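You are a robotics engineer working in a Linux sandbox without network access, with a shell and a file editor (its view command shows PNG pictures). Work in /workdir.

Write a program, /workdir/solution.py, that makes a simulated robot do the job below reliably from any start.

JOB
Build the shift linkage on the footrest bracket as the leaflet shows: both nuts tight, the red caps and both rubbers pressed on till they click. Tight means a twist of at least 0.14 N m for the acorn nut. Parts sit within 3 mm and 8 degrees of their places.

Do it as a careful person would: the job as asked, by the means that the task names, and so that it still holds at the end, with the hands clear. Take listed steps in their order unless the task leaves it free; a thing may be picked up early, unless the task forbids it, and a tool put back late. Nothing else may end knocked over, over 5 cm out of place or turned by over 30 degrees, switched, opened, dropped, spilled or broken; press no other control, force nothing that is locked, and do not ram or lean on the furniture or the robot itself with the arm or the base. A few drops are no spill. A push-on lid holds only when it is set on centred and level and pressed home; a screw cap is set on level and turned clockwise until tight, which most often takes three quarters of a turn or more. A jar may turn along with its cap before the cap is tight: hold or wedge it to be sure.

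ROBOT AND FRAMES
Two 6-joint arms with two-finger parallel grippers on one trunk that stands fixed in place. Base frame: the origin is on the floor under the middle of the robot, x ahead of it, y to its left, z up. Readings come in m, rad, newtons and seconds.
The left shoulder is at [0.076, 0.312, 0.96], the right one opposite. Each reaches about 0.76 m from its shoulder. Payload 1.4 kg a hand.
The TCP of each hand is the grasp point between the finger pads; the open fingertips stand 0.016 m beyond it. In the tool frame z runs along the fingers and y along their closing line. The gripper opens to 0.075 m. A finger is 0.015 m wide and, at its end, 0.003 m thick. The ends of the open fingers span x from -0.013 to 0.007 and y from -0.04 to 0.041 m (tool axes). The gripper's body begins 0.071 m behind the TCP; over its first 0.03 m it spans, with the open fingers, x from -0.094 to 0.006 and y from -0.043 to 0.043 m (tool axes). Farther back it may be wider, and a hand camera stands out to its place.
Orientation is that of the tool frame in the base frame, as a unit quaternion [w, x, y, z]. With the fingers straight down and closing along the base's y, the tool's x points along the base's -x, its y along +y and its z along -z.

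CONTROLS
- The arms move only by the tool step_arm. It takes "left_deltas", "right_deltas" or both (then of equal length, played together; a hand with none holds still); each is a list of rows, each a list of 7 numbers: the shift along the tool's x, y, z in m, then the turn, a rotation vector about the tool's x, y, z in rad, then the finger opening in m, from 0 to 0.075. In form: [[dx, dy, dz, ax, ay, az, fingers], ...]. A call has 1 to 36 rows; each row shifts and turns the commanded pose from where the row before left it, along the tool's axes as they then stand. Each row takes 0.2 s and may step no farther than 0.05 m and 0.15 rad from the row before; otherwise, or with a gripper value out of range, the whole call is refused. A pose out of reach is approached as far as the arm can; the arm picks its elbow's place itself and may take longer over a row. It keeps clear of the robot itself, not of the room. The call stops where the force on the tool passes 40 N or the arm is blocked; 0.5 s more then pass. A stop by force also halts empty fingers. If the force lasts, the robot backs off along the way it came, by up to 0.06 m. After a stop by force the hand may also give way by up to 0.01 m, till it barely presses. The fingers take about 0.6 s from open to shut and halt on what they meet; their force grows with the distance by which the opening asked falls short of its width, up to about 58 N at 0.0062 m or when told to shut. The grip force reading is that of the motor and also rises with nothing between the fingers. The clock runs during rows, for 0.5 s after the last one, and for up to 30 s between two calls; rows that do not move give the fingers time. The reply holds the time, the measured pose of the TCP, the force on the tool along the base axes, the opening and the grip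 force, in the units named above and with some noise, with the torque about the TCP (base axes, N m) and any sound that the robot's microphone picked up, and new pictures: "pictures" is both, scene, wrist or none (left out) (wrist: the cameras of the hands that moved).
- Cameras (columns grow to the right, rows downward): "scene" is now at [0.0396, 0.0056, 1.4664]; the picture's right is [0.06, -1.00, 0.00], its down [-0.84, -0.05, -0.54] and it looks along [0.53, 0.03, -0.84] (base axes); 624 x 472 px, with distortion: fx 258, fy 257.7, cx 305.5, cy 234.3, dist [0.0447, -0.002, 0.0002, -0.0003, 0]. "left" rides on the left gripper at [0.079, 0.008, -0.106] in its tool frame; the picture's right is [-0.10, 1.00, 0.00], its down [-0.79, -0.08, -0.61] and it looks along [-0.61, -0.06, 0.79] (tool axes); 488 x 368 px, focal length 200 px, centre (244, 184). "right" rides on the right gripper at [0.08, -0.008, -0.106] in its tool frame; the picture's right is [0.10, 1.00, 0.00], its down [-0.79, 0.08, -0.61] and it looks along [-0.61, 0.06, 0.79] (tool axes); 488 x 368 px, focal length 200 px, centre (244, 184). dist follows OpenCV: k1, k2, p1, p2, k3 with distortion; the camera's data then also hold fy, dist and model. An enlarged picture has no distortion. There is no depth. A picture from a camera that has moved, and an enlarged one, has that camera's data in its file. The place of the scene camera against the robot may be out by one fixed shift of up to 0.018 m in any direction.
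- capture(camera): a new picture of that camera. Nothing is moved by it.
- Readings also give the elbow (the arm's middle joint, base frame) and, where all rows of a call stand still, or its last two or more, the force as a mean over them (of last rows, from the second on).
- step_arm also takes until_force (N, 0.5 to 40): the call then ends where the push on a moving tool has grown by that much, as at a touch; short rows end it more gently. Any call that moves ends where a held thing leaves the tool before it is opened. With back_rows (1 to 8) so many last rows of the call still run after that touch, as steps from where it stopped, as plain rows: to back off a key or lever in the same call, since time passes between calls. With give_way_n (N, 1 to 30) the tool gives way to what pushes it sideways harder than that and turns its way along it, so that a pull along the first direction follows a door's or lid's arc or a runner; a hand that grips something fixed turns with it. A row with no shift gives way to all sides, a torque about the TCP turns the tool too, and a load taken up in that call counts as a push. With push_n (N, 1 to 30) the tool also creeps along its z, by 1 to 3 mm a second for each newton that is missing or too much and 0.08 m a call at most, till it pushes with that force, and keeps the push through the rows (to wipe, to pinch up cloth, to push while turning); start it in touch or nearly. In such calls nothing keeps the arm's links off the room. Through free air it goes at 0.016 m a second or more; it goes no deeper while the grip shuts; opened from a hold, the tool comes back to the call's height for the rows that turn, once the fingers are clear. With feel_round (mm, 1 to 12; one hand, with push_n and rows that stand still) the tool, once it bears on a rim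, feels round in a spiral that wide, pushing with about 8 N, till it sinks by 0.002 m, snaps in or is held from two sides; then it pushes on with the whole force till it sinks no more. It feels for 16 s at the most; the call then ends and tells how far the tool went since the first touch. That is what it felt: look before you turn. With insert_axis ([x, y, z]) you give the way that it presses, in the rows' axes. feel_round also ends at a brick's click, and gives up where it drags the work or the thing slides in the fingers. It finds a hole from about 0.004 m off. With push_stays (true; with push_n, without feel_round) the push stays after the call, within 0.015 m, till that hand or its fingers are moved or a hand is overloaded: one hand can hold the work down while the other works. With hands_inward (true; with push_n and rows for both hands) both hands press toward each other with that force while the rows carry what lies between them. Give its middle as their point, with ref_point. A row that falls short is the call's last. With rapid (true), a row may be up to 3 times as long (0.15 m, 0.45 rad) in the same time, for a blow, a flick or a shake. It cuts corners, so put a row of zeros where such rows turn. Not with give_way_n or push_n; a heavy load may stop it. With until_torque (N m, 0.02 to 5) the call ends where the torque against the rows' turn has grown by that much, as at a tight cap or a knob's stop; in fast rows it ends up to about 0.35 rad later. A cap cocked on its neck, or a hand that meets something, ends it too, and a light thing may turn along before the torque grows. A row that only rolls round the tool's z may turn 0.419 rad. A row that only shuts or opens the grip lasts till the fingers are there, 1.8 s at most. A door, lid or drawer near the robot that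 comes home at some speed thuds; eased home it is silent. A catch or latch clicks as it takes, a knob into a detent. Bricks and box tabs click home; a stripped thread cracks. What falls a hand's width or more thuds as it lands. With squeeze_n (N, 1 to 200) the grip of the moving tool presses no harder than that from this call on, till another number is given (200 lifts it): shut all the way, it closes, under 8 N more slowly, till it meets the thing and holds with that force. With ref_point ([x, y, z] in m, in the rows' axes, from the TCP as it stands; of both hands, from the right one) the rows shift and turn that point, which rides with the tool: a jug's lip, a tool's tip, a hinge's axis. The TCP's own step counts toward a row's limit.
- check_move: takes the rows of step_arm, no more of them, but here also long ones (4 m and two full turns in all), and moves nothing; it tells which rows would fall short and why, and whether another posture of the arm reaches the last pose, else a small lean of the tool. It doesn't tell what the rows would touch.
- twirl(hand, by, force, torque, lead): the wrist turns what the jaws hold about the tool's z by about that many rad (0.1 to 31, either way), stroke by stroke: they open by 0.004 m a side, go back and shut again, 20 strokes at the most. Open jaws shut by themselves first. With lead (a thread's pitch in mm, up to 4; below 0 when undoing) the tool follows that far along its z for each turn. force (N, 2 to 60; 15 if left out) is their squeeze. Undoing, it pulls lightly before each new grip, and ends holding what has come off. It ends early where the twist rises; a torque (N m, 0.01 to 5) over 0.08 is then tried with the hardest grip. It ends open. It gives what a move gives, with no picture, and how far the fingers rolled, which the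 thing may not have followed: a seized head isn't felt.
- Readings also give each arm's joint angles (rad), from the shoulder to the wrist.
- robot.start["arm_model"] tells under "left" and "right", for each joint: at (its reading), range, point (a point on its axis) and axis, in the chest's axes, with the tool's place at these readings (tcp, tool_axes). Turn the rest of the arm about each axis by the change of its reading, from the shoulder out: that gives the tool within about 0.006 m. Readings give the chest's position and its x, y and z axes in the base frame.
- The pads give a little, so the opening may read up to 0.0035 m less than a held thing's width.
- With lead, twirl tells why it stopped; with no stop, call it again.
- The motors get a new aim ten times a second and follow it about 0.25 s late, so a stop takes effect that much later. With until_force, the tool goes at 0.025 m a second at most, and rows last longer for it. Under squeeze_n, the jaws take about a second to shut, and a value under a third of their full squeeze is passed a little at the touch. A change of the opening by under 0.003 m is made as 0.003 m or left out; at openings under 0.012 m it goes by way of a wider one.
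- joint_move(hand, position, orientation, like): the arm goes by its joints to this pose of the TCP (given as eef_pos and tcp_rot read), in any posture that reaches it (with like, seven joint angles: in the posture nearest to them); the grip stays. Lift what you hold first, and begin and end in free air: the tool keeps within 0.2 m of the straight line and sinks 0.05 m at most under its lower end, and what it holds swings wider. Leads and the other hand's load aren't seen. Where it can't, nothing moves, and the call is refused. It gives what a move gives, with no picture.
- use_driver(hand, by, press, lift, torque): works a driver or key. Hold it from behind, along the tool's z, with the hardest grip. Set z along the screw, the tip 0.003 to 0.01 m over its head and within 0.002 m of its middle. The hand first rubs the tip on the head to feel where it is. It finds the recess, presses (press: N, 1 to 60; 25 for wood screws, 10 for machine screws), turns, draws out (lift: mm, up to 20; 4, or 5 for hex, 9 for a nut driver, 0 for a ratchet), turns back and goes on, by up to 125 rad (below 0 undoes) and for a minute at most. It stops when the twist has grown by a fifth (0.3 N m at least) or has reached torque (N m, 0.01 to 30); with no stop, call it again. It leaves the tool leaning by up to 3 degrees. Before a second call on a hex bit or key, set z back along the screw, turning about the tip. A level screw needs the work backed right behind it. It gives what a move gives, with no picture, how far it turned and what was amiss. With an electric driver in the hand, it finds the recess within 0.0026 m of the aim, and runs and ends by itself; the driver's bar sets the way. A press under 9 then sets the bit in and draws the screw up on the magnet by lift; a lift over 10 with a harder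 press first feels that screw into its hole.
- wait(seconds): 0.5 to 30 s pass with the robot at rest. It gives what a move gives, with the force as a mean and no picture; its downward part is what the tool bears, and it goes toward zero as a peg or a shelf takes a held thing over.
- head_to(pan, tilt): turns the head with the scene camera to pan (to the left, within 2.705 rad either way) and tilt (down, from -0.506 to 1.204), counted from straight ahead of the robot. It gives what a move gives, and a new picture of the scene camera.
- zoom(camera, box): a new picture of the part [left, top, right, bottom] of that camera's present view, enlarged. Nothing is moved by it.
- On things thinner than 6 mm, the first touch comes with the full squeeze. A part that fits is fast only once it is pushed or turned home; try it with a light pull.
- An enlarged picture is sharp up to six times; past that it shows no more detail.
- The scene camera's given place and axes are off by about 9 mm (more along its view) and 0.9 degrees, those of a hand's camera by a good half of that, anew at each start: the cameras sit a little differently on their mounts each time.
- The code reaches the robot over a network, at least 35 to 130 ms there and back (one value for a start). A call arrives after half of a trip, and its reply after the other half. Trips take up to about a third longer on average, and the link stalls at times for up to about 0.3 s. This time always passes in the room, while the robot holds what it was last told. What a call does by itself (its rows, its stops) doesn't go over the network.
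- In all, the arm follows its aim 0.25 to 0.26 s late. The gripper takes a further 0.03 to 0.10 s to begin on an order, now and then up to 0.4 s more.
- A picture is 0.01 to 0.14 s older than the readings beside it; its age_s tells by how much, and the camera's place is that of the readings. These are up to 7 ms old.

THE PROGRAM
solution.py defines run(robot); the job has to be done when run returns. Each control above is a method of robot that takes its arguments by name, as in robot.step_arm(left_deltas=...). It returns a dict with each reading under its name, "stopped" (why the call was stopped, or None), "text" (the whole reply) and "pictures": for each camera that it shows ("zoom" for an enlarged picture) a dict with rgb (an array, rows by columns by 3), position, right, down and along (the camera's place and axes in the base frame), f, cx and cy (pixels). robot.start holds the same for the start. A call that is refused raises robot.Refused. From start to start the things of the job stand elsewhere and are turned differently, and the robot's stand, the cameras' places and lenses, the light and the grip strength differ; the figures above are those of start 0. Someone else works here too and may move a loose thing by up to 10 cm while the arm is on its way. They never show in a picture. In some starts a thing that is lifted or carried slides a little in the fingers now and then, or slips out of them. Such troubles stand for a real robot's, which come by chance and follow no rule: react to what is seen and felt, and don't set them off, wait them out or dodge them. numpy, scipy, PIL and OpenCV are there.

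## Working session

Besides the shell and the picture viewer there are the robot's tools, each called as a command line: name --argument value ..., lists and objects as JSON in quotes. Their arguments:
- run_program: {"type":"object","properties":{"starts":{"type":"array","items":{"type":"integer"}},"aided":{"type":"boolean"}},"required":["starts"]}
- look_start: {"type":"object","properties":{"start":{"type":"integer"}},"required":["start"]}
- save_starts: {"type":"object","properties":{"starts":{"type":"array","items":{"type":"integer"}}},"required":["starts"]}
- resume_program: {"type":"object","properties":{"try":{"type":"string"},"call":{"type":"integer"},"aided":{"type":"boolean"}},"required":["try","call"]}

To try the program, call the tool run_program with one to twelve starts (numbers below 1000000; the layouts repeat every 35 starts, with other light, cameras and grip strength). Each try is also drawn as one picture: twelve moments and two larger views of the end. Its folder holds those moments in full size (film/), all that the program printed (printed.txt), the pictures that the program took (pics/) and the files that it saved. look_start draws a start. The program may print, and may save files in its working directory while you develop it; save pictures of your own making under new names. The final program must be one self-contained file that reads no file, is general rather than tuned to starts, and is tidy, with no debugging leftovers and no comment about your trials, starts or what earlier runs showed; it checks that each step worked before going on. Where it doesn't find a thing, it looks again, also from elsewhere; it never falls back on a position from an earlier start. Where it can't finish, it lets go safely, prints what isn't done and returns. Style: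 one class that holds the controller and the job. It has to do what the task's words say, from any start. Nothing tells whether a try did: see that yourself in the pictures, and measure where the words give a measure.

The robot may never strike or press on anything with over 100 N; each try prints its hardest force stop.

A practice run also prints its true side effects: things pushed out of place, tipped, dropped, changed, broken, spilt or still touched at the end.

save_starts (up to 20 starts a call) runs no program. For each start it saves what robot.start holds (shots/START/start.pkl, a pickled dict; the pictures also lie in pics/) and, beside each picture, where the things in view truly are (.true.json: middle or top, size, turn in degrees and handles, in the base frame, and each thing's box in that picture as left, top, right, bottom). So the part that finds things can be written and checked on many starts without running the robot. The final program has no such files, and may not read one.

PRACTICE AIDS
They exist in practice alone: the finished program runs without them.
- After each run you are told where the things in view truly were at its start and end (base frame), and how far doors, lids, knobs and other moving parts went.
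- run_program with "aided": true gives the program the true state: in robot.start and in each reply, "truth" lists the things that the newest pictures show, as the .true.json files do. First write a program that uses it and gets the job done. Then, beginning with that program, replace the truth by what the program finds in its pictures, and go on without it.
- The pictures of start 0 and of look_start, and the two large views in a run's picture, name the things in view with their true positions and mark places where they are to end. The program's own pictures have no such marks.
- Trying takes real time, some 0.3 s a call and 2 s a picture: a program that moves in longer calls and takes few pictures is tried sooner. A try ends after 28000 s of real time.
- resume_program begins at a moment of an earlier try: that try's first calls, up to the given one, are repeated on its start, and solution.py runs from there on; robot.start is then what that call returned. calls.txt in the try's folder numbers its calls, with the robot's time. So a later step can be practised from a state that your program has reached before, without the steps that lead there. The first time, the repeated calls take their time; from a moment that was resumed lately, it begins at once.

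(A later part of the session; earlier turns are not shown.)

```bash
cd /workdir; cat dev/lk.py | head -60; python3 dev/st.py 052 2>&1 | grep -A16 "start45" | head -40
```

```text
# lk.py RUN a b : compact trace: one line per look with the moves before it
import sys,re,glob
run,a,b=sys.argv[1],int(sys.argv[2]),int(sys.argv[3]);mv=[];F=at=''
def c(s):return s.replace('-0.0','0').replace('0.0','0') if 0 else ' '.join('0' if abs(float(x))<.05 else x for x in s.split())
for l in open(sorted(glob.glob(f'/workdir/runs/{run}*/log.txt'))[0]):
    m=re.match(r' *(\d+) +(.*)',l)
    if not m or not a<=int(m[1])<=b or 'CHECKP' in l:continue
    n,l=m[1],re.sub(r'stops so far: \d+(, the hardest at \d+ N)?','',m[2])
    if m:=re.match(r'step . \d+ cmd \[(.*?)\] at \[(.*?)\] F \[(.*?)\] T \[.*?\] w (\S+)(.*)',l):
        mv.append(f'{float(m[1].split()[2]):.0f}'+(m[5].strip() and ' '+m[5].strip()[:70]));F=' '.join(f'{float(x):.0f}' for x in m[3].split())+' w'+m[4];at=m[2]
    elif l.startswith('look'):
        o=f"{n} dz {','.join(mv)} F {F} sc{l[8:12]}";mv=[]
        if m:=re.search(r'held (\S+) slid \[(.*?)\] at \[(.*?)\] tilt \[(.*?)\] yaw (\S+)( TRUE .*)?',l):o+=f" h{m[1]} [{c(m[3])}] t[{c(m[4])}] y{m[5]}"+(f" sl[{c(m[2])}]" if 's' in sys.argv[4:] else '')+(m[6] or '').replace('.0','').replace('TRUE','T')
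        else:o+=f' tcp[{at}]'+re.sub(r'.*?\]','',l,count=1)
        print(o)
    else:print(n,l[:170])
052_start45
   53 bushin l d from   31, 346 pick  23 place  35 taps 1 far  0.2 side -0.3 z -0.2 
  120 lever  l d from   35, 255 pick  18 place  49 taps 2 far  1.1 side  0.2 z -0.0 
  196 washer l d from  -75, 256 pick  26 place  37 taps 1 far  1.3 side -0.5 z -0.1 
  268 arm    r d from  -63,-196 pick  25 place  56 taps 2 far  2.0 side  0.1 z -0.8 
  358 nut    l d from  -39, 163 pick  40 place 164 taps 1 far  1.2 side -0.4 z -0.0 
  571 nut    r d from  -42,-398 pick  40 place 156 taps 1 far  0.3 side  0.8 z  0.5 
  776 rod    l d from  120, -10 pick  36 place  61 taps 2 far  0.7 side  0.9 z  0.2 
  882 cap    r d from  -33,-247 pick  18 place  36 taps 1 far  0.8 side -0.1 z  0.3 lever's cap: no click was heard
052_start46
   54 bushin l d from   67, 199 pick  22 place  42 taps 1 far  0.3 side -0.4 z -0.2 
  127 lever  l r from   57, 291 pick   0 place   0 taps 0  
  180 lever  l d from   51, 260 pick  19 place  44 taps 2 far  0.2 side -0.2 z  0.5 
  252 washer l d from  -75, 255 pick  32 place  24 taps 1 far  1.5 side -0.4 z -1.0 
  317 arm    l d from   27,-229 pick  30 place  82 taps 2 far  0.6 side -0.4 z  0.9 
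  438 nut    l d from    9, 168 pick  39 place 165 taps 1 far  0.8 side -0.2 z -0.2 
  651 nut    r d from  131,-251 pick  48 place 254 taps 2 far  2.5 side  0.4 z -1.2 
```

```bash
cd /workdir; python3 dev/lk.py 052_start45 930 1035 | cut -c1-220 | head -90
```

```text
931 dz  F  sc0.78 h0.74 [-49.7 41.0 50.9] t[0 -0.3] y43.8 T [-50 40 58] t1 y38
936 dz 37,0,40 F -1 1 -1 w23.6/0 sc0.84 tcp[-53.6 36.3 100.1] aim -8.6 built 0.57 0.53 0.66 0.70 0.70 0.53 0.60 0.90 lv -1.0/0.5
936 BUILT lever's cap 0.90 [-0.0 -0.6 1.8 -0.0 -0.0 44.8] False
938 PRESS lever's cap
941 dz 166,16,-162 F -0 0 0 w0.8/0 sc0.80 tcp[-48.7 38.1 104.6] aim 0.0 built 0.00 0.52 0.83 0.00 0.77 0.00 0.54 0.40 lv -1.7/0.5
945 dz -19,-2 F -1 2 1 w0.8/0 sc0.83 tcp[-49.8 40.0 86.0] aim 1.1 built 0.00 0.47 0.68 0.00 0.64 0.00 0.48 0.27 lv -2.0/0.5
948 dz -5 F -0 1 1 w0.8/0 sc0.78 tcp[-48.5 40.9 83.5] aim 3.6 built 0.00 0.63 0.83 0.00 0.84 0.00 0.45 0.28 lv -1.4/0.5
951 dz -5 F 1 -0 4 w0.8/0 sc0.83 tcp[-48.5 40.7 83.2] aim 8.1 built 0.00 0.49 0.67 0.00 0.65 0.00 0.54 0.36 lv -2.0/0.5
954 dz -9 F -1 0 9 w0.8/0 sc0.83 tcp[-49.4 40.2 82.1] aim 16.1 built 0.00 0.49 0.62 0.00 0.60 0.00 0.60 0.27 lv -2.2/0.5
957 dz -9 F 1 -2 13 w0.8/0 sc0.81 tcp[-49.7 39.2 81.8] aim 24.1 built 0.00 0.46 0.60 0.00 0.59 0.00 0.61 0.24 lv -2.3/0.5
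960 dz -9 F 1 -2 15 w0.8/0 sc0.83 tcp[-49.5 40.3 82.1] aim 32.5 built 0.00 0.49 0.58 0.00 0.61 0.00 0.60 0.20 lv -2.3/0.5
963 dz -9 F -1 0 18 w0.8/0 sc0.85 tcp[-49.7 40.4 81.3] aim 40.0 built 0.00 0.48 0.67 0.00 0.60 0.00 0.65 0.16 lv -2.2/0.5
966 dz -9 F 0 -1 21 w0.8/0 sc0.85 tcp[-49.5 39.6 80.5] aim 47.4 built 0.00 0.51 0.63 0.00 0.67 0.00 0.60 0.11 lv -2.3/0.5
969 dz -9 F -0 -0 24 w0.8/0 sc0.85 tcp[-49.3 40.3 80.4] aim 54.9 built 0.00 0.51 0.69 0.00 0.69 0.00 0.57 0.13 lv -2.3/0.5
972 dz -9 F -0 -0 27 w0.8/0 sc0.83 tcp[-50.8 40.4 79.5] aim 61.6 built 0.00 0.46 0.60 0.00 0.59 0.00 0.58 0.15 lv -2.6/0.5
975 dz -9 F -0 -0 30 w0.8/0 sc0.83 tcp[-50.1 40.7 78.5] aim 67.0 built 0.00 0.51 0.70 0.00 0.64 0.00 0.55 0.17 lv -2.5/0.5
978 dz -9 F 0 -2 33 w0.8/0 sc0.84 tcp[-49.8 40.7 79.0] aim 73.0 built 0.00 0.51 0.69 0.00 0.64 0.00 0.54 0.17 lv -2.5/0.5
982 dz 79,30 F -1 0 -0 w0.8/0 sc0.67 tcp[-49.3 42.1 104.1] aim -4.0 built 0.00 0.35 0.50 0.00 0.52 0.00 0.38 0.41 lv -4.1/0.5
982 SAID lever's cap: no click was heard
983 PRESS lever's cap
986 dz 181,-161 F 2 0 1 w0.8/0 sc0.84 tcp[-49.2 44.3 104.3] aim 0.0 built 0.00 0.38 0.56 0.00 0.57 0.00 0.57 0.40 lv -3.4/0.5
990 dz -17,-2 F -1 -1 1 w0.8/0 sc0.80 tcp[-49.8 42.5 86.3] aim 0.3 built 0.00 0.52 0.82 0.00 0.72 0.00 0.49 0.38 lv -2.3/0.5
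994 dz 0,1 F -1 0 -0 w0.8/0 sc0.77 tcp[-49.6 40.6 86.6] aim -1.4 built 0.00 0.71 0.83 0.00 0.88 0.00 0.47 0.36 lv -1.5/0.5
997 dz -5 F 0 -0 1 w0.8/0 sc0.74 tcp[-48.9 40.3 82.8] aim -0.3 built 0.00 0.46 0.55 0.00 0.69 0.00 0.54 0.32 lv -2.1/0.5
1000 dz -5 F 0 -1 4 w0.8/0 sc0.83 tcp[-48.0 39.3 82.0] aim 3.9 built 0.00 0.52 0.66 0.00 0.63 0.00 0.60 0.35 lv -2.4/0.5
1003 dz -9 F -1 -0 6 w0.8/0 sc0.84 tcp[-49.3 40.0 81.0] aim 11.9 built 0.00 0.52 0.63 0.00 0.66 0.00 0.59 0.33 lv -2.4/0.5
1006 dz -9 F -1 0 10 w0.8/0 sc0.83 tcp[-49.0 39.3 80.8] aim 19.9 built 0.00 0.45 0.57 0.00 0.63 0.00 0.60 0.34 lv -2.7/0.5
1009 dz -9 F -1 -1 13 w0.8/0 sc0.82 tcp[-49.1 39.2 81.2] aim 28.3 built 0.00 0.46 0.52 0.00 0.65 0.00 0.65 0.33 lv -2.7/0.5
1012 dz -9 F 1 -2 19 w0.8/0 sc0.83 tcp[-49.5 39.4 80.4] aim 35.8 built 0.00 0.47 0.59 0.00 0.60 0.00 0.54 0.32 lv -2.7/0.5
1015 dz -9 F -1 0 20 w0.8/0 sc0.83 tcp[-49.7 39.6 80.7] aim 43.8 built 0.00 0.49 0.60 0.00 0.64 0.00 0.56 0.31 lv -2.8/0.5
1018 dz -9 F -0 -2 25 w0.8/0 sc0.82 tcp[-49.6 39.6 80.6] aim 51.4 built 0.00 0.49 0.61 0.00 0.66 0.00 0.54 0.27 lv -2.7/0.5
1021 dz -9 F -2 -0 27 w0.8/0 sc0.83 tcp[-49.8 40.3 80.3] aim 58.6 built 0.00 0.53 0.77 0.00 0.66 0.00 0.50 0.32 lv -2.8/0.5
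1024 dz -9 F -2 -2 30 w0.8/0 sc0.83 tcp[-51.2 40.9 76.7] aim 62.3 built 0.00 0.54 0.74 0.00 0.66 0.00 0.50 0.32 lv -2.8/0.5
1027 dz -9 F -1 -1 31 w0.8/0 sc0.83 tcp[-49.5 40.0 79.9] aim 69.3 built 0.00 0.52 0.67 0.00 0.65 0.00 0.50 0.26 lv -2.9/0.5
1031 dz 75,30 F -1 0 -1 w0.8/0 sc0.81 tcp[-48.7 41.1 102.2] aim -6.0 built 0.00 0.52 0.81 0.00 0.69 0.00 0.57 0.94 lv -2.7/0.5
1031 SAID lever's cap: no click was heard
1032 PRESS lever's cap
1035 dz 185,-160 F 0 1 0 w0.8/0 sc0.84 tcp[-52.1 43.8 104.8] aim 0.0 built 0.00 0.48 0.80 0.00 0.69 0.00 0.54 0.28 lv -2.6/0.5
```

```bash
cd /workdir; python3 dev/lk.py 052_start45 895 936 | cut -c1-220; grep -n -i "heard\|click\|snap" runs/052_start45/log.txt | cut -c1-200 | head -30; ls runs/052_start45; grep -n -i "heard" runs/052_start45/calls.txt | head
```

```text
897 dz 0 {'squeeze_n': 12} F -1 -0 -0 w14.4/7 sc0.63 tcp[-35.2 -245.6 19.3] aim -2.9 built 0.00 0.77 0.00 0.57 0.00 0.51 0.90 lv -10.4/0.5 cap 0.80 at [-30.6 -245.3 0.7] 0.0
900 dz 25 F -0 0 -1 w14.4/8 sc0.69 h0.81 [-33.1 -246.4 21.8] t[1.1 0.3] y-0.3 T [-35 -247 28] t0 y-6
900 PLACE lever's cap
903 dz 66 F -0 -2 0 w14.4/7 sc0.87 h0.81 [-50.7 39.6 88.6] t[-0.6 -0.3] y43.2 T [-52 39 95] t1 y38
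907 dz -26,-2 F 1 0 0 w14.4/7 sc0.82 h0.82 [-50.7 40.7 63.1] t[-0.2 0] y43.6 T [-51 40 70] t1 y38
910 dz -2 F -2 -3 -0 w14.4/8 sc0.83 h0.78 [-51.0 40.4 59.3] t[-0.1 0.1] y43.7 T [-52 40 66] t1 y38
913 dz -2 F -1 0 -0 w14.4/7 sc0.82 h0.81 [-50.1 41.4 58.1] t[-0.3 -0.1] y43.6 T [-51 41 65] t1 y38
916 dz -2 F 1 -0 0 w14.4/7 sc0.82 h0.81 [-49.7 40.6 56.1] t[-0.4 -0.1] y43.6 T [-50 40 63] t1 y38
919 dz -2 F -2 -2 0 w14.4/7 sc0.80 h0.78 [-49.7 40.6 53.6] t[-0.2 -0.2] y43.7 T [-50 40 60] t1 y38
919 TAP 4 True [0.4 0.3 -5.3]
922 dz -4 F -1 -0 0 w14.4/7 sc0.80 h0.78 [-49.5 40.9 52.1] t[-0.1 -0.3] y43.8 T [-50 40 59] t1 y38
925 dz -2 F -1 -1 2 w14.4/7 sc0.80 h0.77 [-49.5 41.0 51.9] t[0 -0.2] y43.7 T [-50 40 59] t1 y38
928 dz -16 F -2 -2 4 w14.4/8 sc0.78 h0.75 [-49.7 40.9 51.2] t[0 -0.2] y43.8 T [-50 40 58] t1 y38
931 dz -16 F -1 -1 8 w14.4/8 sc0.78 h0.74 [-49.7 41.0 50.9] t[0 -0.3] y43.8 T [-50 40 58] t1 y38
936 dz 37,0,40 F -1 1 -1 w23.6/0 sc0.84 tcp[-53.6 36.3 100.1] aim -8.6 built 0.57 0.53 0.66 0.70 0.70 0.53 0.60 0.90 lv -1.0/0.5
936 BUILT lever's cap 0.90 [-0.0 -0.6 1.8 -0.0 -0.0 44.8] False
779: 982 SAID lever's cap: no click was heard
816:1031 SAID lever's cap: no click was heard
850:1076 SAID lever's cap: no click was heard
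887:1125 SAID lever's cap: no click was heard
927:1177 SAID lever's cap: no click was heard
967:1229 SAID lever's cap: no click was heard
1006:1279 SAID lever's cap: no click was heard
1047:1332 SAID lever's cap: no click was heard
1085:1382 SAID lever's cap: no click was heard
1125:1434 SAID lever's cap: no click was heard
1164:1485 SAID lever's cap: no click was heard
1207:1542 SAID lever's cap: no click was heard
1241:1587 SAID lever's cap: no click was heard
calls.txt
checks.pkl
film
film.png
heads.pkl
log.txt
looks.pkl
printed.txt
solution.py
```

```bash
cd /workdir; cat dev/hooks.py; cat dev/show.py; ls runs/052_start45/film runs/052_start45/pics 2>/dev/null | head -30
```

```text
import pickle,json,time,traceback,base64,zlib,copy as _copy
np.set_printoptions(suppress=True,precision=2,linewidth=220)
U=np.array([1,1,1,DEG,DEG,DEG])
def fmt(v):return '['+' '.join(f'{x:.1f}' for x in np.ravel(v))+']'
LAST=[];_match=match
def match(views,carrier,doubt,mount,targets,screens=(),*a,**k):
    r=_match(views,carrier,doubt,mount,targets,screens,*a,**k)
    if targets[0].shape is STATION:LAST[:]=views,targets,r[0],screens
    return r
class Dev(Fitter):
    n=0;tag='';S=None;first=None
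    def __init__(s,robot,state=None):
        s.looks=[];s.lines=[];s.things={};s.checks={};s.heads=[]
        if state is None:Fitter.__init__(s,robot)
        else:
            s.__dict__.update(pickle.loads(zlib.decompress(base64.b64decode(state))));s.robot=robot;s.clicks=0
            for p in [*s.loose,*s.built.values(),*[a.held for a in s.arms if a.held]]:
                p.shape=KINDS[p.kind].shape;p.astray=None;p.trust=getattr(p,'trust',0.);p.doubt=getattr(p,'doubt',{'lever':LOOSE_LEVER_DOUBT,'arm':SWIVEL_DOUBT}.get(p.kind))
                for k,v in vars(make_part(p.kind,p.pose)).items():vars(p).setdefault(k,v)
                if p.way is not None and not getattr(p.way,'fallen',0):p.way=min(KINDS[p.kind].ways,key=lambda w:abs(w.pose-p.way.pose).sum())
            [vars(a).setdefault('score',0.) for a in s.arms];vars(s).setdefault('troubled',set());vars(s).setdefault('missed',[]);vars(s).setdefault('swings',0);s.first_scene=overview([unpack(v) for v in s.first['views']],s.first['head'])
            s.take_in(robot.start);s.update_maps()
    def note(s,*a):s.lines.append(f'{s.n:4d} '+' '.join(map(str,a)))
    def say(s,*a):s.note(*a);print(s.n,*a)
    def checkpoint(s,name):
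        d={k:v for k,v in s.__dict__.items() if k not in('robot','looks','lines','checks','maps','seen','heads','call','truth','survey','first_scene','find')}
        d['readings']={k:v for k,v in s.readings.items() if k not in('pictures','text','arm_model','truth')}
        big=[s.first,s.clutter,s.things,*[x for K in KINDS.values() for x in(K.shape,*K.ways)],*[a.chain for a in s.arms]]
        s.checks[str(name)]=(s.n,_copy.deepcopy(d,{id(b):b for b in big}))
        if isinstance(name,str):s.note('CHECKPOINT',name)
    def call(s,name,**kw):
        s.n+=1;r=Fitter.call(s,name,**kw)
        if name not in('zoom','capture'):
            h=kw.get('hand') or('left' if 'left_deltas' in kw else 'right');rows=np.array(kw.get(h+'_deltas',[[0]*7]));a=s.arms[h=='right']
            extra=[l for l in r['text'].split('\n') if not l.startswith(('time_s','left_','right_','chest','head pan','left joints','right joints','truth'))]
            s.note(name[:4],h[0],len(rows),'cmd',fmt(true_pose(a)[:3,:3]@rows[:,:3].sum(0)*1000),'at',fmt(true_pose(a)[:3,3]),'F',fmt(s.reading(a,'ft_force')),'T',s.reading(a,'torque'),'w',f"{s.reading(a,'width')*1000:.1f}/{s.reading(a,'grip_force'):.0f}",{k:v for k,v in kw.items() if 'deltas' not in k} or '',str(r['stopped'] or '')[:200],' '.join(extra)[:300])
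        if r.get('truth'):
            s.truth=r['truth']
        return r
    def head_views(s):
        s.things={};call=s.call
        def spy(name,**kw):
            r=call(name,**kw)
            for t in r.get('truth') or []:s.things[t['name'],round(t['centre'][0],3),round(t['centre'][1],3)]=t
            return r
        s.call=spy
        try:V=Fitter.head_views(s)
        finally:del s.call
        if s.S is None and s.things:s.S=station_of({'truth':list(s.things.values())})
        s.heads.append(dict(n=s.n,views=[pack(v) for v in V],head=s.head,S=s.S,things=list(s.things.values()),built={k:(p.kind,p.pose) for k,p in s.built.items()}))
        if s.clutter is None:s.first=s.heads[-1]
        return V
    def look(s,arm,part=None,close=True):
        T0=true_pose(arm);sc=Fitter.look(s,arm,part,close);V,tg,T,scr=LAST
        names=['station']+[p.kind for p in [*s.built.values(),*filter(None,[arm.held,part])]]
        s.looks.append(dict(n=s.n,hand=arm.hand,views=[pack(v) for v in V],T=T,mount=arm.mount,width=1000*s.reading(arm,'width'),targets=[(k,t.pose,t.riding,t.score) for k,t in zip(names,tg)],loose=bool(part)))
        o=f'    look sc {sc:.2f}/{tg[0].count} d {fmt(gap(T0,T)/U)} aim {aim_depth(arm):.1f}'
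        if s.built:o+=' built '+' '.join(f'{p.score:.2f}' for p in s.built.values())
        if 'lever' in s.built:o+=f" lv {heading(s.built['lever'].pose)/DEG:.1f}"+(f"/{heading(s.built['shift arm'].pose)/DEG:.1f}" if 'shift arm' in s.built else '')
        if part:o+=f' {part.kind} {part.score:.2f} at {fmt(part.pose[:3,3])} {heading(part.pose)/DEG:.1f}'
        if arm.held:P=true_pose(arm)@arm.held.pose;o+=f' held {arm.held.score:.2f} slid {fmt(gap(arm.held.grip,arm.held.pose)/U)} at {fmt(P[:3,3])} tilt {fmt(P[:2,2]/DEG)} yaw {heading(P)/DEG:.1f}'
        s.note(o+s.truly(arm));s.checkpoint(s.n);return sc
    def truly(s,arm):
        if not arm.held or s.S is None:return ''
        P=(true_pose(arm)@arm.held.pose)[:3,3];c=[t for t in getattr(s,'truth',[]) if NAMES.get(t['name'])==arm.held.kind]
        if not c:return ''
        t=min(c,key=lambda t:np.linalg.norm(np.array(t['centre'])*1000-s.S-P))
        return f" TRUE {fmt(np.array(t['centre'])*1000-s.S)} t{t['tilt']} y{t['yaw']+90}"
    def pick(s,part,plan):
        s.note('PICK',part.kind,plan.arm.hand,'cost',round(plan.cost,2),'relay' if plan.way else 'direct','from',fmt(part.pose[:3,3]),'z',fmt(plan.pick[:3,2]*10),'x',fmt(plan.pick[:3,0]*10),'place z',fmt(plan.place[:3,2]*10),'x',fmt(plan.place[:3,0]*10),'open',plan.opening)
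        return Fitter.pick(s,part,plan)
    def place(s,step,plan):
        s.note('PLACE',step.name);Fitter.place(s,step,plan);b=s.built[step.name];s.note('BUILT',step.name,f'{b.score:.2f}',fmt(gap(s.seat(step),b.pose)/U),b.fast)
    def press_home(s,step):
        s.checkpoint('press '+step.name);s.note('PRESS',step.name);Fitter.press_home(s,step)
    def tap_on(s,arm,seat,height,enter,free):
        def spy(force):
            r=enter(force);s.note('TAP',force,r,fmt(arm.held.landing-height*EZ));return r
        return Fitter.tap_on(s,arm,seat,height,spy,free)
    def carry_out(s,step):
        if step.name in s.built and s.built[step.name].fast:return
        s.checkpoint(step.name);s.note('STEP',step.name,f'cpu {time.process_time():.0f} sim {s.readings["time_s"]:.0f}');Fitter.carry_out(s,step);s.finish()
    def prepare(s):
        if s.head is None:Fitter.prepare(s)
    def survey(s):
        s.checkpoint(f'survey{s.n}');Fitter.survey(s);o=[]
        T=truth_parts(list(s.things.values()),s.S) if s.things and s.S is not None else []
        for p in s.loose:
            m=p.shape.points.mean(0);e=min([np.linalg.norm(apply(t.pose,m)-apply(p.pose,m)) for t in T if t.kind==p.kind],default=0)
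            o.append(f'{p.kind[:3]} {p.merit:.2f}'+(f' t{p.trust:.2f}' if p.way.lying else f' F{np.arccos(p.pose[2,2])/DEG:.0f}' if p.way.fallen else '')+(f'({e:.0f}mm)' if e>3 else ''))
        s.note('SURVEY',*o,*[f'{k} {heading(s.built[k].pose)/DEG:.1f}' for k in('lever','shift arm') if k in s.built])
        if s.things and s.S is not None:s.note('TRUTH',*[f"{NAMES[t['name']][:3]}{fmt(np.array(t['centre'])*1000-s.S)}t{t['tilt']:.0f}"+(f"y{t['yaw']+90:.0f}" if NAMES[t['name']] in('lever','arm') else '') for t in s.things.values() if t['name'] in NAMES and (abs(t['centre'][0]*1000-s.S[0])<75 and abs(t['centre'][1]*1000-s.S[1])<140 or t['tilt']>3 and 'rubber' not in t['name'])])
    def finish(s):
        open('log.txt','w').write('\n'.join(s.lines)+'\n');pickle.dump(s.looks,open('looks.pkl','wb'));pickle.dump(s.checks,open('checks.pkl','wb'));pickle.dump(s.heads,open('heads.pkl','wb'))
def pack(v):return dict(jpg=cv2.imencode('.jpg',v.rgb,[cv2.IMWRITE_JPEG_QUALITY,96,cv2.IMWRITE_JPEG_SAMPLING_FACTOR,cv2.IMWRITE_JPEG_SAMPLING_FACTOR_444])[1],f=v.f,centre=v.centre)
def unpack(d):return make_view(dict(rgb=cv2.imdecode(d['jpg'],1),f=d['f'],cx=d['centre'][0]+.5,cy=d['centre'][1]+.5,position=[0,0,0],right=EX,down=EY,along=EZ))
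def station_of(r):
    for t in r['truth']:
        if t['name']=='washer rest':return np.array(t['centre'])*1000-[-75,255,7]
    for t in r['truth']:
        if t['name']=='shift rod':return np.array(t['centre'])*1000-[120,-10,20]
exec(open('/workdir/dev/common.py').read());src('c_parts')
def unpack(d):
    rgb=cv2.imdecode(d['jpg'],1);return make_view(dict(rgb=rgb,f=d['f'],cx=d['centre'][0]+.5,cy=d['centre'][1]+.5,position=[0,0,0],right=EX,down=EY,along=EZ))
def shape_of(k):return STATION if k=='station' else KINDS[k].shape
def overlay(l,vi,scale=1.25,dots=True):
    v=unpack(l['views'][vi]);M=l['mount'];C=moved(hand_screens(l['width']),inv(M))
    P=[(shape_of(k),inv(M if r else l['T']@M)@T,r) for k,T,r,_ in l['targets']]
    it=[(outline(v,s,T,C+[(a,b,.15) for a,b,_ in P if b is not T],spacing=6)[1],(255,0,255) if r else(0,255,0) if s is STATION else(0,255,255)) for s,T,r in P]
    im=draw(v,it if dots else [],scale);cv2.putText(im,str(l['n']),(4,16),0,.6,(255,255,0),2);return im
if __name__=='__main__':
    L=pickle.load(open(f'/workdir/runs/{sys.argv[1]}/looks.pkl','rb'));ims=[]
    for a in sys.argv[2:]:
        n=int(a.strip('wr'));l=min(L,key=lambda l:abs(l['n']-n));ims.append(overlay(l,0 if 'w' in a else -1,1.25 if len(sys.argv)>6 else 1.6,'r' not in a))
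    save('a.png',tile(ims,3 if len(ims)>4 else min(2,len(ims))))
runs/052_start45/film:
00_0s.png
01_44s.png
02_127s.png
03_201s.png
04_277s.png
05_411s.png
06_634s.png
07_762s.png
08_939s.png
09_1131s.png
10_1550s.png
11_1750s.png
```

```bash
cd /workdir; python3 dev/show.py 052_start45 936 982 1031 1587 1031r 1587r; cat runs/052_start45/printed.txt | tail -30 | cut -c1-250; grep -n "heard" runs/052_start4[0246]/log.txt | cut -c1-260 | head -20
```

```text
982 lever's cap: no click was heard
1031 lever's cap: no click was heard
1076 lever's cap: no click was heard
1125 lever's cap: no click was heard
1177 lever's cap: no click was heard
1229 lever's cap: no click was heard
1279 lever's cap: no click was heard
1332 lever's cap: no click was heard
1382 lever's cap: no click was heard
1434 lever's cap: no click was heard
1485 lever's cap: no click was heard
1542 lever's cap: no click was heard
1587 lever's cap: no click was heard
1587 the lever's cap is given up
1588 Not done: lever's cap, shift arm's cap, peg rubber, toe rubber
2944s real 297s cpu
runs/052_start40/log.txt:807:1025 step l 1 cmd [-4.4 0.7 -6.7] at [-48.1 41.1 81.2] F [-0.2 -1.1 17.4] T [ 0.04  0.04 -0.02] w 0.7/0   heard: snap
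runs/052_start40/log.txt:871:1108 step l 1 cmd [-2.7 1.8 -9.8] at [-49.8 -100.9 82.6] F [0.7 -1.4 11.7] T [0.08 0.07 0.01] w 0.7/0   heard: snap
runs/052_start40/log.txt:1016:1313 step l 1 cmd [-3.2 0.1 -9.0] at [19.0 98.7 129.8] F [-2.3 -1.3 18.8] T [ 0.11  0.06 -0.01] w 0.0/41   heard: snap
runs/052_start40/log.txt:1163:1512 step l 1 cmd [-4.6 3.5 -12.2] at [68.7 7.3 99.4] F [-0.3 0.4 18.6] T [0.05 0.08 0.  ] w 0.0/41   heard: snap
runs/052_start42/log.txt:972:1253 step l 1 cmd [-3.4 0.6 -7.3] at [-49.3 39.7 81.8] F [-2.4 0.7 14.5] T [0.08 0.01 0.05] w 0.0/42   heard: snap
runs/052_start42/log.txt:1045:1351 step l 1 cmd [-1.5 5.4 -11.3] at [-49.6 -101.3 81.6] F [-0.6 -0.6 17.9] T [0.11 0.05 0.03] w 0.0/42   heard: snap
runs/052_start42/log.txt:1239:1614 step l 1 cmd [-3.0 0.8 -9.0] at [19.4 98.0 131.1] F [0.8 -1.5 22.3] T [ 0.15  0.15 -0.02] w 0.0/14   heard: snap
runs/052_start42/log.txt:1340:1748 SAID toe rubber: no click was heard
runs/052_start44/log.txt:1238:1585 step l 1 cmd [-12.2 6.0 -14.2] at [-62.2 40.9 66.0] F [-3.3 1.2 14.0] T [ 0.01 -0.04 -0.05] w 14.6/12   heard: snap
runs/052_start44/log.txt:1315:1686 step r 1 cmd [-5.7 -4.7 -13.2] at [-50.8 -100.8 75.0] F [-0.9 -2.2 16.4] T [ 0.   -0.09 -0.04] w 0.3/0   heard: snap
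runs/052_start44/log.txt:1585:2051 step l 1 cmd [-8.5 2.7 -15.4] at [18.2 101.0 130.9] F [0.0 -0.3 15.7] T [0.02 0.06 0.03] w 0.0/45   heard: snap
runs/052_start44/log.txt:1710:2222 step l 2 cmd [-11.9 6.1 -22.2] at [65.8 10.1 97.6] F [2.2 -0.9 18.7] T [ 0.   -0.03  0.03] w 0.0/46   heard: snap
runs/052_start46/log.txt:1023:1288 step l 1 cmd [-4.6 -0.1 -7.7] at [-49.6 38.4 81.5] F [-0.3 -1.0 19.2] T [ 0.09 -0.01  0.01] w 0.0/10   heard: snap
runs/052_start46/log.txt:1114:1406 step l 1 cmd [-3.9 1.7 -9.9] at [-49.9 -103.9 82.9] F [-0.8 -0.7 19.5] T [0.1  0.06 0.08] w 0.0/9   heard: snap
runs/052_start46/log.txt:1512:1943 step l 1 cmd [-4.4 -1.4 -10.7] at [20.1 98.6 130.7] F [-0.2 0.9 19.8] T [0.03 0.03 0.03] w 0.8/0   heard: snap stops so far: 1
runs/052_start46/log.txt:1683:2176 step l 1 cmd [-8.5 0.9 -13.6] at [70.1 7.1 99.1] F [-0.2 -0.3 17.5] T [0.1  0.04 0.01] w 0.8/0   heard: snap stops so far: 2, the hardest at 144 N
```

View /workdir/tmp/a.png

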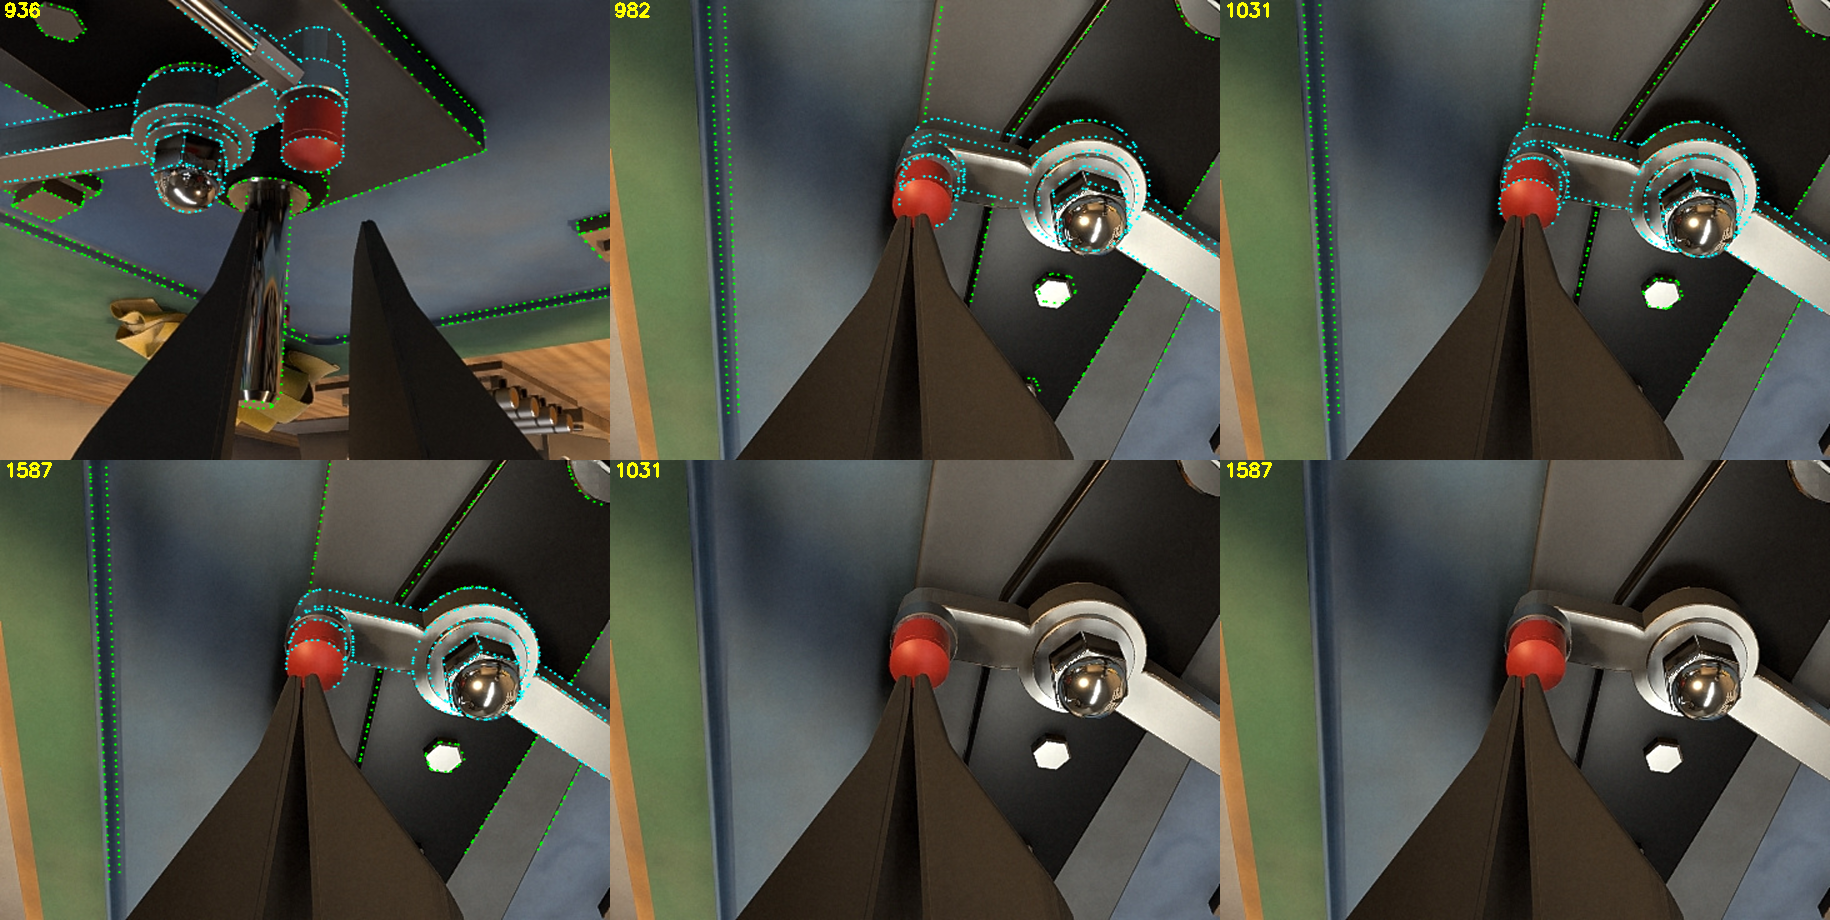

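```bash
cd /workdir; grep -n "presses" runs/052_start45/solution.py | head; grep -n "presses" src/*; sed -n '/def press_home/,/no click/p' runs/052_start45/solution.py | head -40; python3 dev/lk.py 052_start45 1032 1130 | cut -c1-100; tail -5 runs/052_start45/calls.txt | cut -c1-300
```

```text
533:                  doubt=None, astray=None, fast=False, presses=0)
1524:        """Goes straight to a pose, and presses down at a point of the tool by push newtons more."""
2059:        part.presses += not slid_off and reached < 1.5
2060:        part.fast = part.presses == 2
src/c_parts.py:267:                  doubt=None, astray=None, fast=False, presses=0)
src/i_ctrl.py:73:        """Goes straight to a pose, and presses down at a point of the tool by push newtons more."""
src/i_ctrl.py:608:        part.presses += not slid_off and reached < 1.5
src/i_ctrl.py:609:        part.fast = part.presses == 2
    def press_home(self, step):
        """Presses a part that stands on its stud with the shut fingertips until it clicks.

        One that is seen down on its seat after bearing the full push twice is home as well.
        """
        part = self.built[step.name]
        seat, length = self.seat(step), part.shape.points[:, 2].max()
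        height = part.pose[2, 3] - seat[2, 3]
        self.update_maps(without=part)
        arm, T = plan_press(self.arms, self.maps, apply(seat, length * EZ), height + 20)
        self.update_maps()
        arm.opening = 0
        self.travel(arm, raised(T, height + 20))
        self.look(arm)
        under, track = make_part(part.kind, inv(T) @ seat), partial(self.seat, step)
        self.line_up(arm, under, track, height + 5, True)
        slid_off = self.feed(arm, under, track, -8, True, 5, (4, 36))
        part.fast = self.clicks > 0
        reached = 0 if part.fast else under.landing[2]
        part.pose = raised(aligned(part.pose, track(), True), max(reached, 0))
        self.update_maps()
        self.relax(arm)
        self.go_toward(arm, raised(true_pose(arm), 30))
        self.inspect(arm, step, track())
        if part.fast:
            return
        if reached < -2.5 and part.score < 0.2:
            del self.built[step.name]
            raise RuntimeError("it is not on its stud")
        part.presses += not slid_off and reached < 1.5
        part.fast = part.presses == 2
        if not part.fast:
            raise RuntimeError("no click was heard")
    def press_home(s,step):
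        s.checkpoint('press '+step.name);s.note('PRESS',step.name);Fitter.press_home(s,step)
    def tap_on(s,arm,seat,height,enter,free):
        def spy(force):
            r=enter(force);s.note('TAP',force,r,fmt(arm.held.landing-height*EZ));return r
        return Fitter.tap_on(s,arm,seat,height,spy,free)
    def carry_out(s,step):
1032 PRESS lever's cap
1035 dz 185,-160 F 0 1 0 w0.8/0 sc0.84 tcp[-52.1 43.8 104.8] aim 0.0 built 0.00 0.48 0.80 0.00 0.69 
1039 dz -18,-2 F 1 -1 -0 w0.8/0 sc0.82 tcp[-49.1 40.5 87.7] aim 1.7 built 0.00 0.49 0.69 0.00 0.59 0
1042 dz -5 F -2 0 1 w0.8/0 sc0.82 tcp[-48.9 40.5 82.6] aim 2.0 built 0.00 0.54 0.72 0.00 0.68 0.00 0
1045 dz -5 F 3 -2 4 w0.8/0 sc0.82 tcp[-48.3 39.9 81.5] aim 5.9 built 0.00 0.55 0.73 0.00 0.69 0.00 0
1048 dz -9 F -2 1 6 w0.8/0 sc0.83 tcp[-48.8 40.9 81.0] aim 14.0 built 0.00 0.53 0.72 0.00 0.69 0.00 
1051 dz -9 F -2 -0 10 w0.8/0 sc0.84 tcp[-48.5 41.0 80.9] aim 22.0 built 0.00 0.55 0.71 0.00 0.73 0.0
1054 dz -9 F 1 -1 14 w0.8/0 sc0.84 tcp[-48.7 39.4 81.3] aim 30.3 built 0.00 0.54 0.65 0.00 0.64 0.00
1057 dz -9 F 1 -1 18 w0.8/0 sc0.84 tcp[-49.5 39.5 80.4] aim 37.7 built 0.00 0.55 0.68 0.00 0.72 0.00
1060 dz -9 F 0 0 21 w0.8/0 sc0.83 tcp[-48.4 41.3 80.7] aim 45.3 built 0.00 0.56 0.74 0.00 0.71 0.00 
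1063 dz -9 F 0 0 24 w0.8/0 sc0.83 tcp[-49.1 40.3 80.9] aim 53.1 built 0.00 0.54 0.71 0.00 0.67 0.00 
1066 dz -9 F -0 1 27 w0.8/0 sc0.83 tcp[-50.0 41.1 79.6] aim 59.5 built 0.00 0.52 0.59 0.00 0.65 0.00
1069 dz -9 F 0 -1 30 w0.8/0 sc0.84 tcp[-50.7 41.2 77.0] aim 63.3 built 0.00 0.54 0.62 0.00 0.64 0.00
1072 dz -9 F 0 1 30 w0.8/0 sc0.84 tcp[-48.9 40.5 79.9] aim 70.3 built 0.00 0.55 0.76 0.00 0.70 0.00 
1076 dz 77,30 F -1 -0 0 w0.8/0 sc0.68 tcp[-44.6 39.3 105.8] aim -1.8 built 0.00 0.34 0.53 0.00 0.40 
1076 SAID lever's cap: no click was heard
1077 PRESS lever's cap
1080 dz 184,-156 F -1 1 -0 w0.8/0 sc0.85 tcp[-52.8 43.0 104.7] aim 0.0 built 0.00 0.48 0.74 0.00 0.6
1085 dz -16,-1,-1 F 0 0 1 w0.8/0 sc0.82 tcp[-49.2 41.0 89.5] aim 2.1 built 0.00 0.54 0.79 0.00 0.71 
1088 dz -5 F 1 -0 1 w0.8/0 sc0.82 tcp[-48.6 42.0 84.2] aim 2.2 built 0.00 0.52 0.67 0.00 0.62 0.00 0
1091 dz -5 F 1 -1 2 w0.8/0 sc0.81 tcp[-48.9 41.1 81.9] aim 4.8 built 0.00 0.54 0.78 0.00 0.68 0.00 0
1094 dz -5 F 1 -0 6 w0.8/0 sc0.80 tcp[-48.9 41.7 81.6] aim 9.3 built 0.00 0.58 0.82 0.00 0.68 0.00 0
1097 dz -9 F 2 -0 9 w0.8/0 sc0.80 tcp[-49.6 41.5 81.2] aim 17.5 built 0.00 0.57 0.75 0.00 0.71 0.00 
1100 dz -9 F 1 -0 14 w0.8/0 sc0.82 tcp[-49.4 41.3 81.0] aim 25.5 built 0.00 0.55 0.81 0.00 0.68 0.00
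1103 dz -9 F 0 0 14 w0.8/0 sc0.79 tcp[-49.3 42.0 80.7] aim 33.2 built 0.00 0.56 0.76 0.00 0.74 0.00 
1106 dz -9 F -1 -0 19 w0.8/0 sc0.80 tcp[-49.1 42.2 80.7] aim 40.9 built 0.00 0.55 0.75 0.00 0.68 0.0
1109 dz -9 F 1 0 22 w0.8/0 sc0.81 tcp[-49.5 41.0 80.8] aim 48.6 built 0.00 0.52 0.76 0.00 0.64 0.00 
1112 dz -9 F 0 0 24 w0.8/0 sc0.82 tcp[-49.8 40.8 80.8] aim 56.3 built 0.00 0.54 0.77 0.00 0.70 0.00 
1115 dz -9 F 0 1 28 w0.8/0 sc0.84 tcp[-50.4 42.8 79.9] aim 63.0 built 0.00 0.53 0.69 0.00 0.66 0.00 
1118 dz -9 F 0 1 29 w0.8/0 sc0.83 tcp[-51.3 41.8 77.0] aim 66.9 built 0.00 0.50 0.74 0.00 0.68 0.00 
1121 dz -9 F -0 2 31 w0.8/0 sc0.84 tcp[-49.8 41.1 80.1] aim 74.0 built 0.00 0.50 0.66 0.00 0.69 0.00
1125 dz 80,30 F -1 0 -0 w0.8/0 sc0.67 tcp[-47.7 42.3 103.5] aim -4.2 built 0.00 0.34 0.46 0.00 0.52 
1125 SAID lever's cap: no click was heard
1126 PRESS lever's cap
1129 dz 182,-157 F -2 1 0 w0.8/0 sc0.84 tcp[-49.5 43.6 110.2] aim 0.0 built 0.00 0.63 0.81 0.00 0.76
1584 1739.2 s step_arm
1585 1741.3 s step_arm
1586 1741.4 s capture
1587 1742.6 s zoom
1588 1749.6 s step_arm
```

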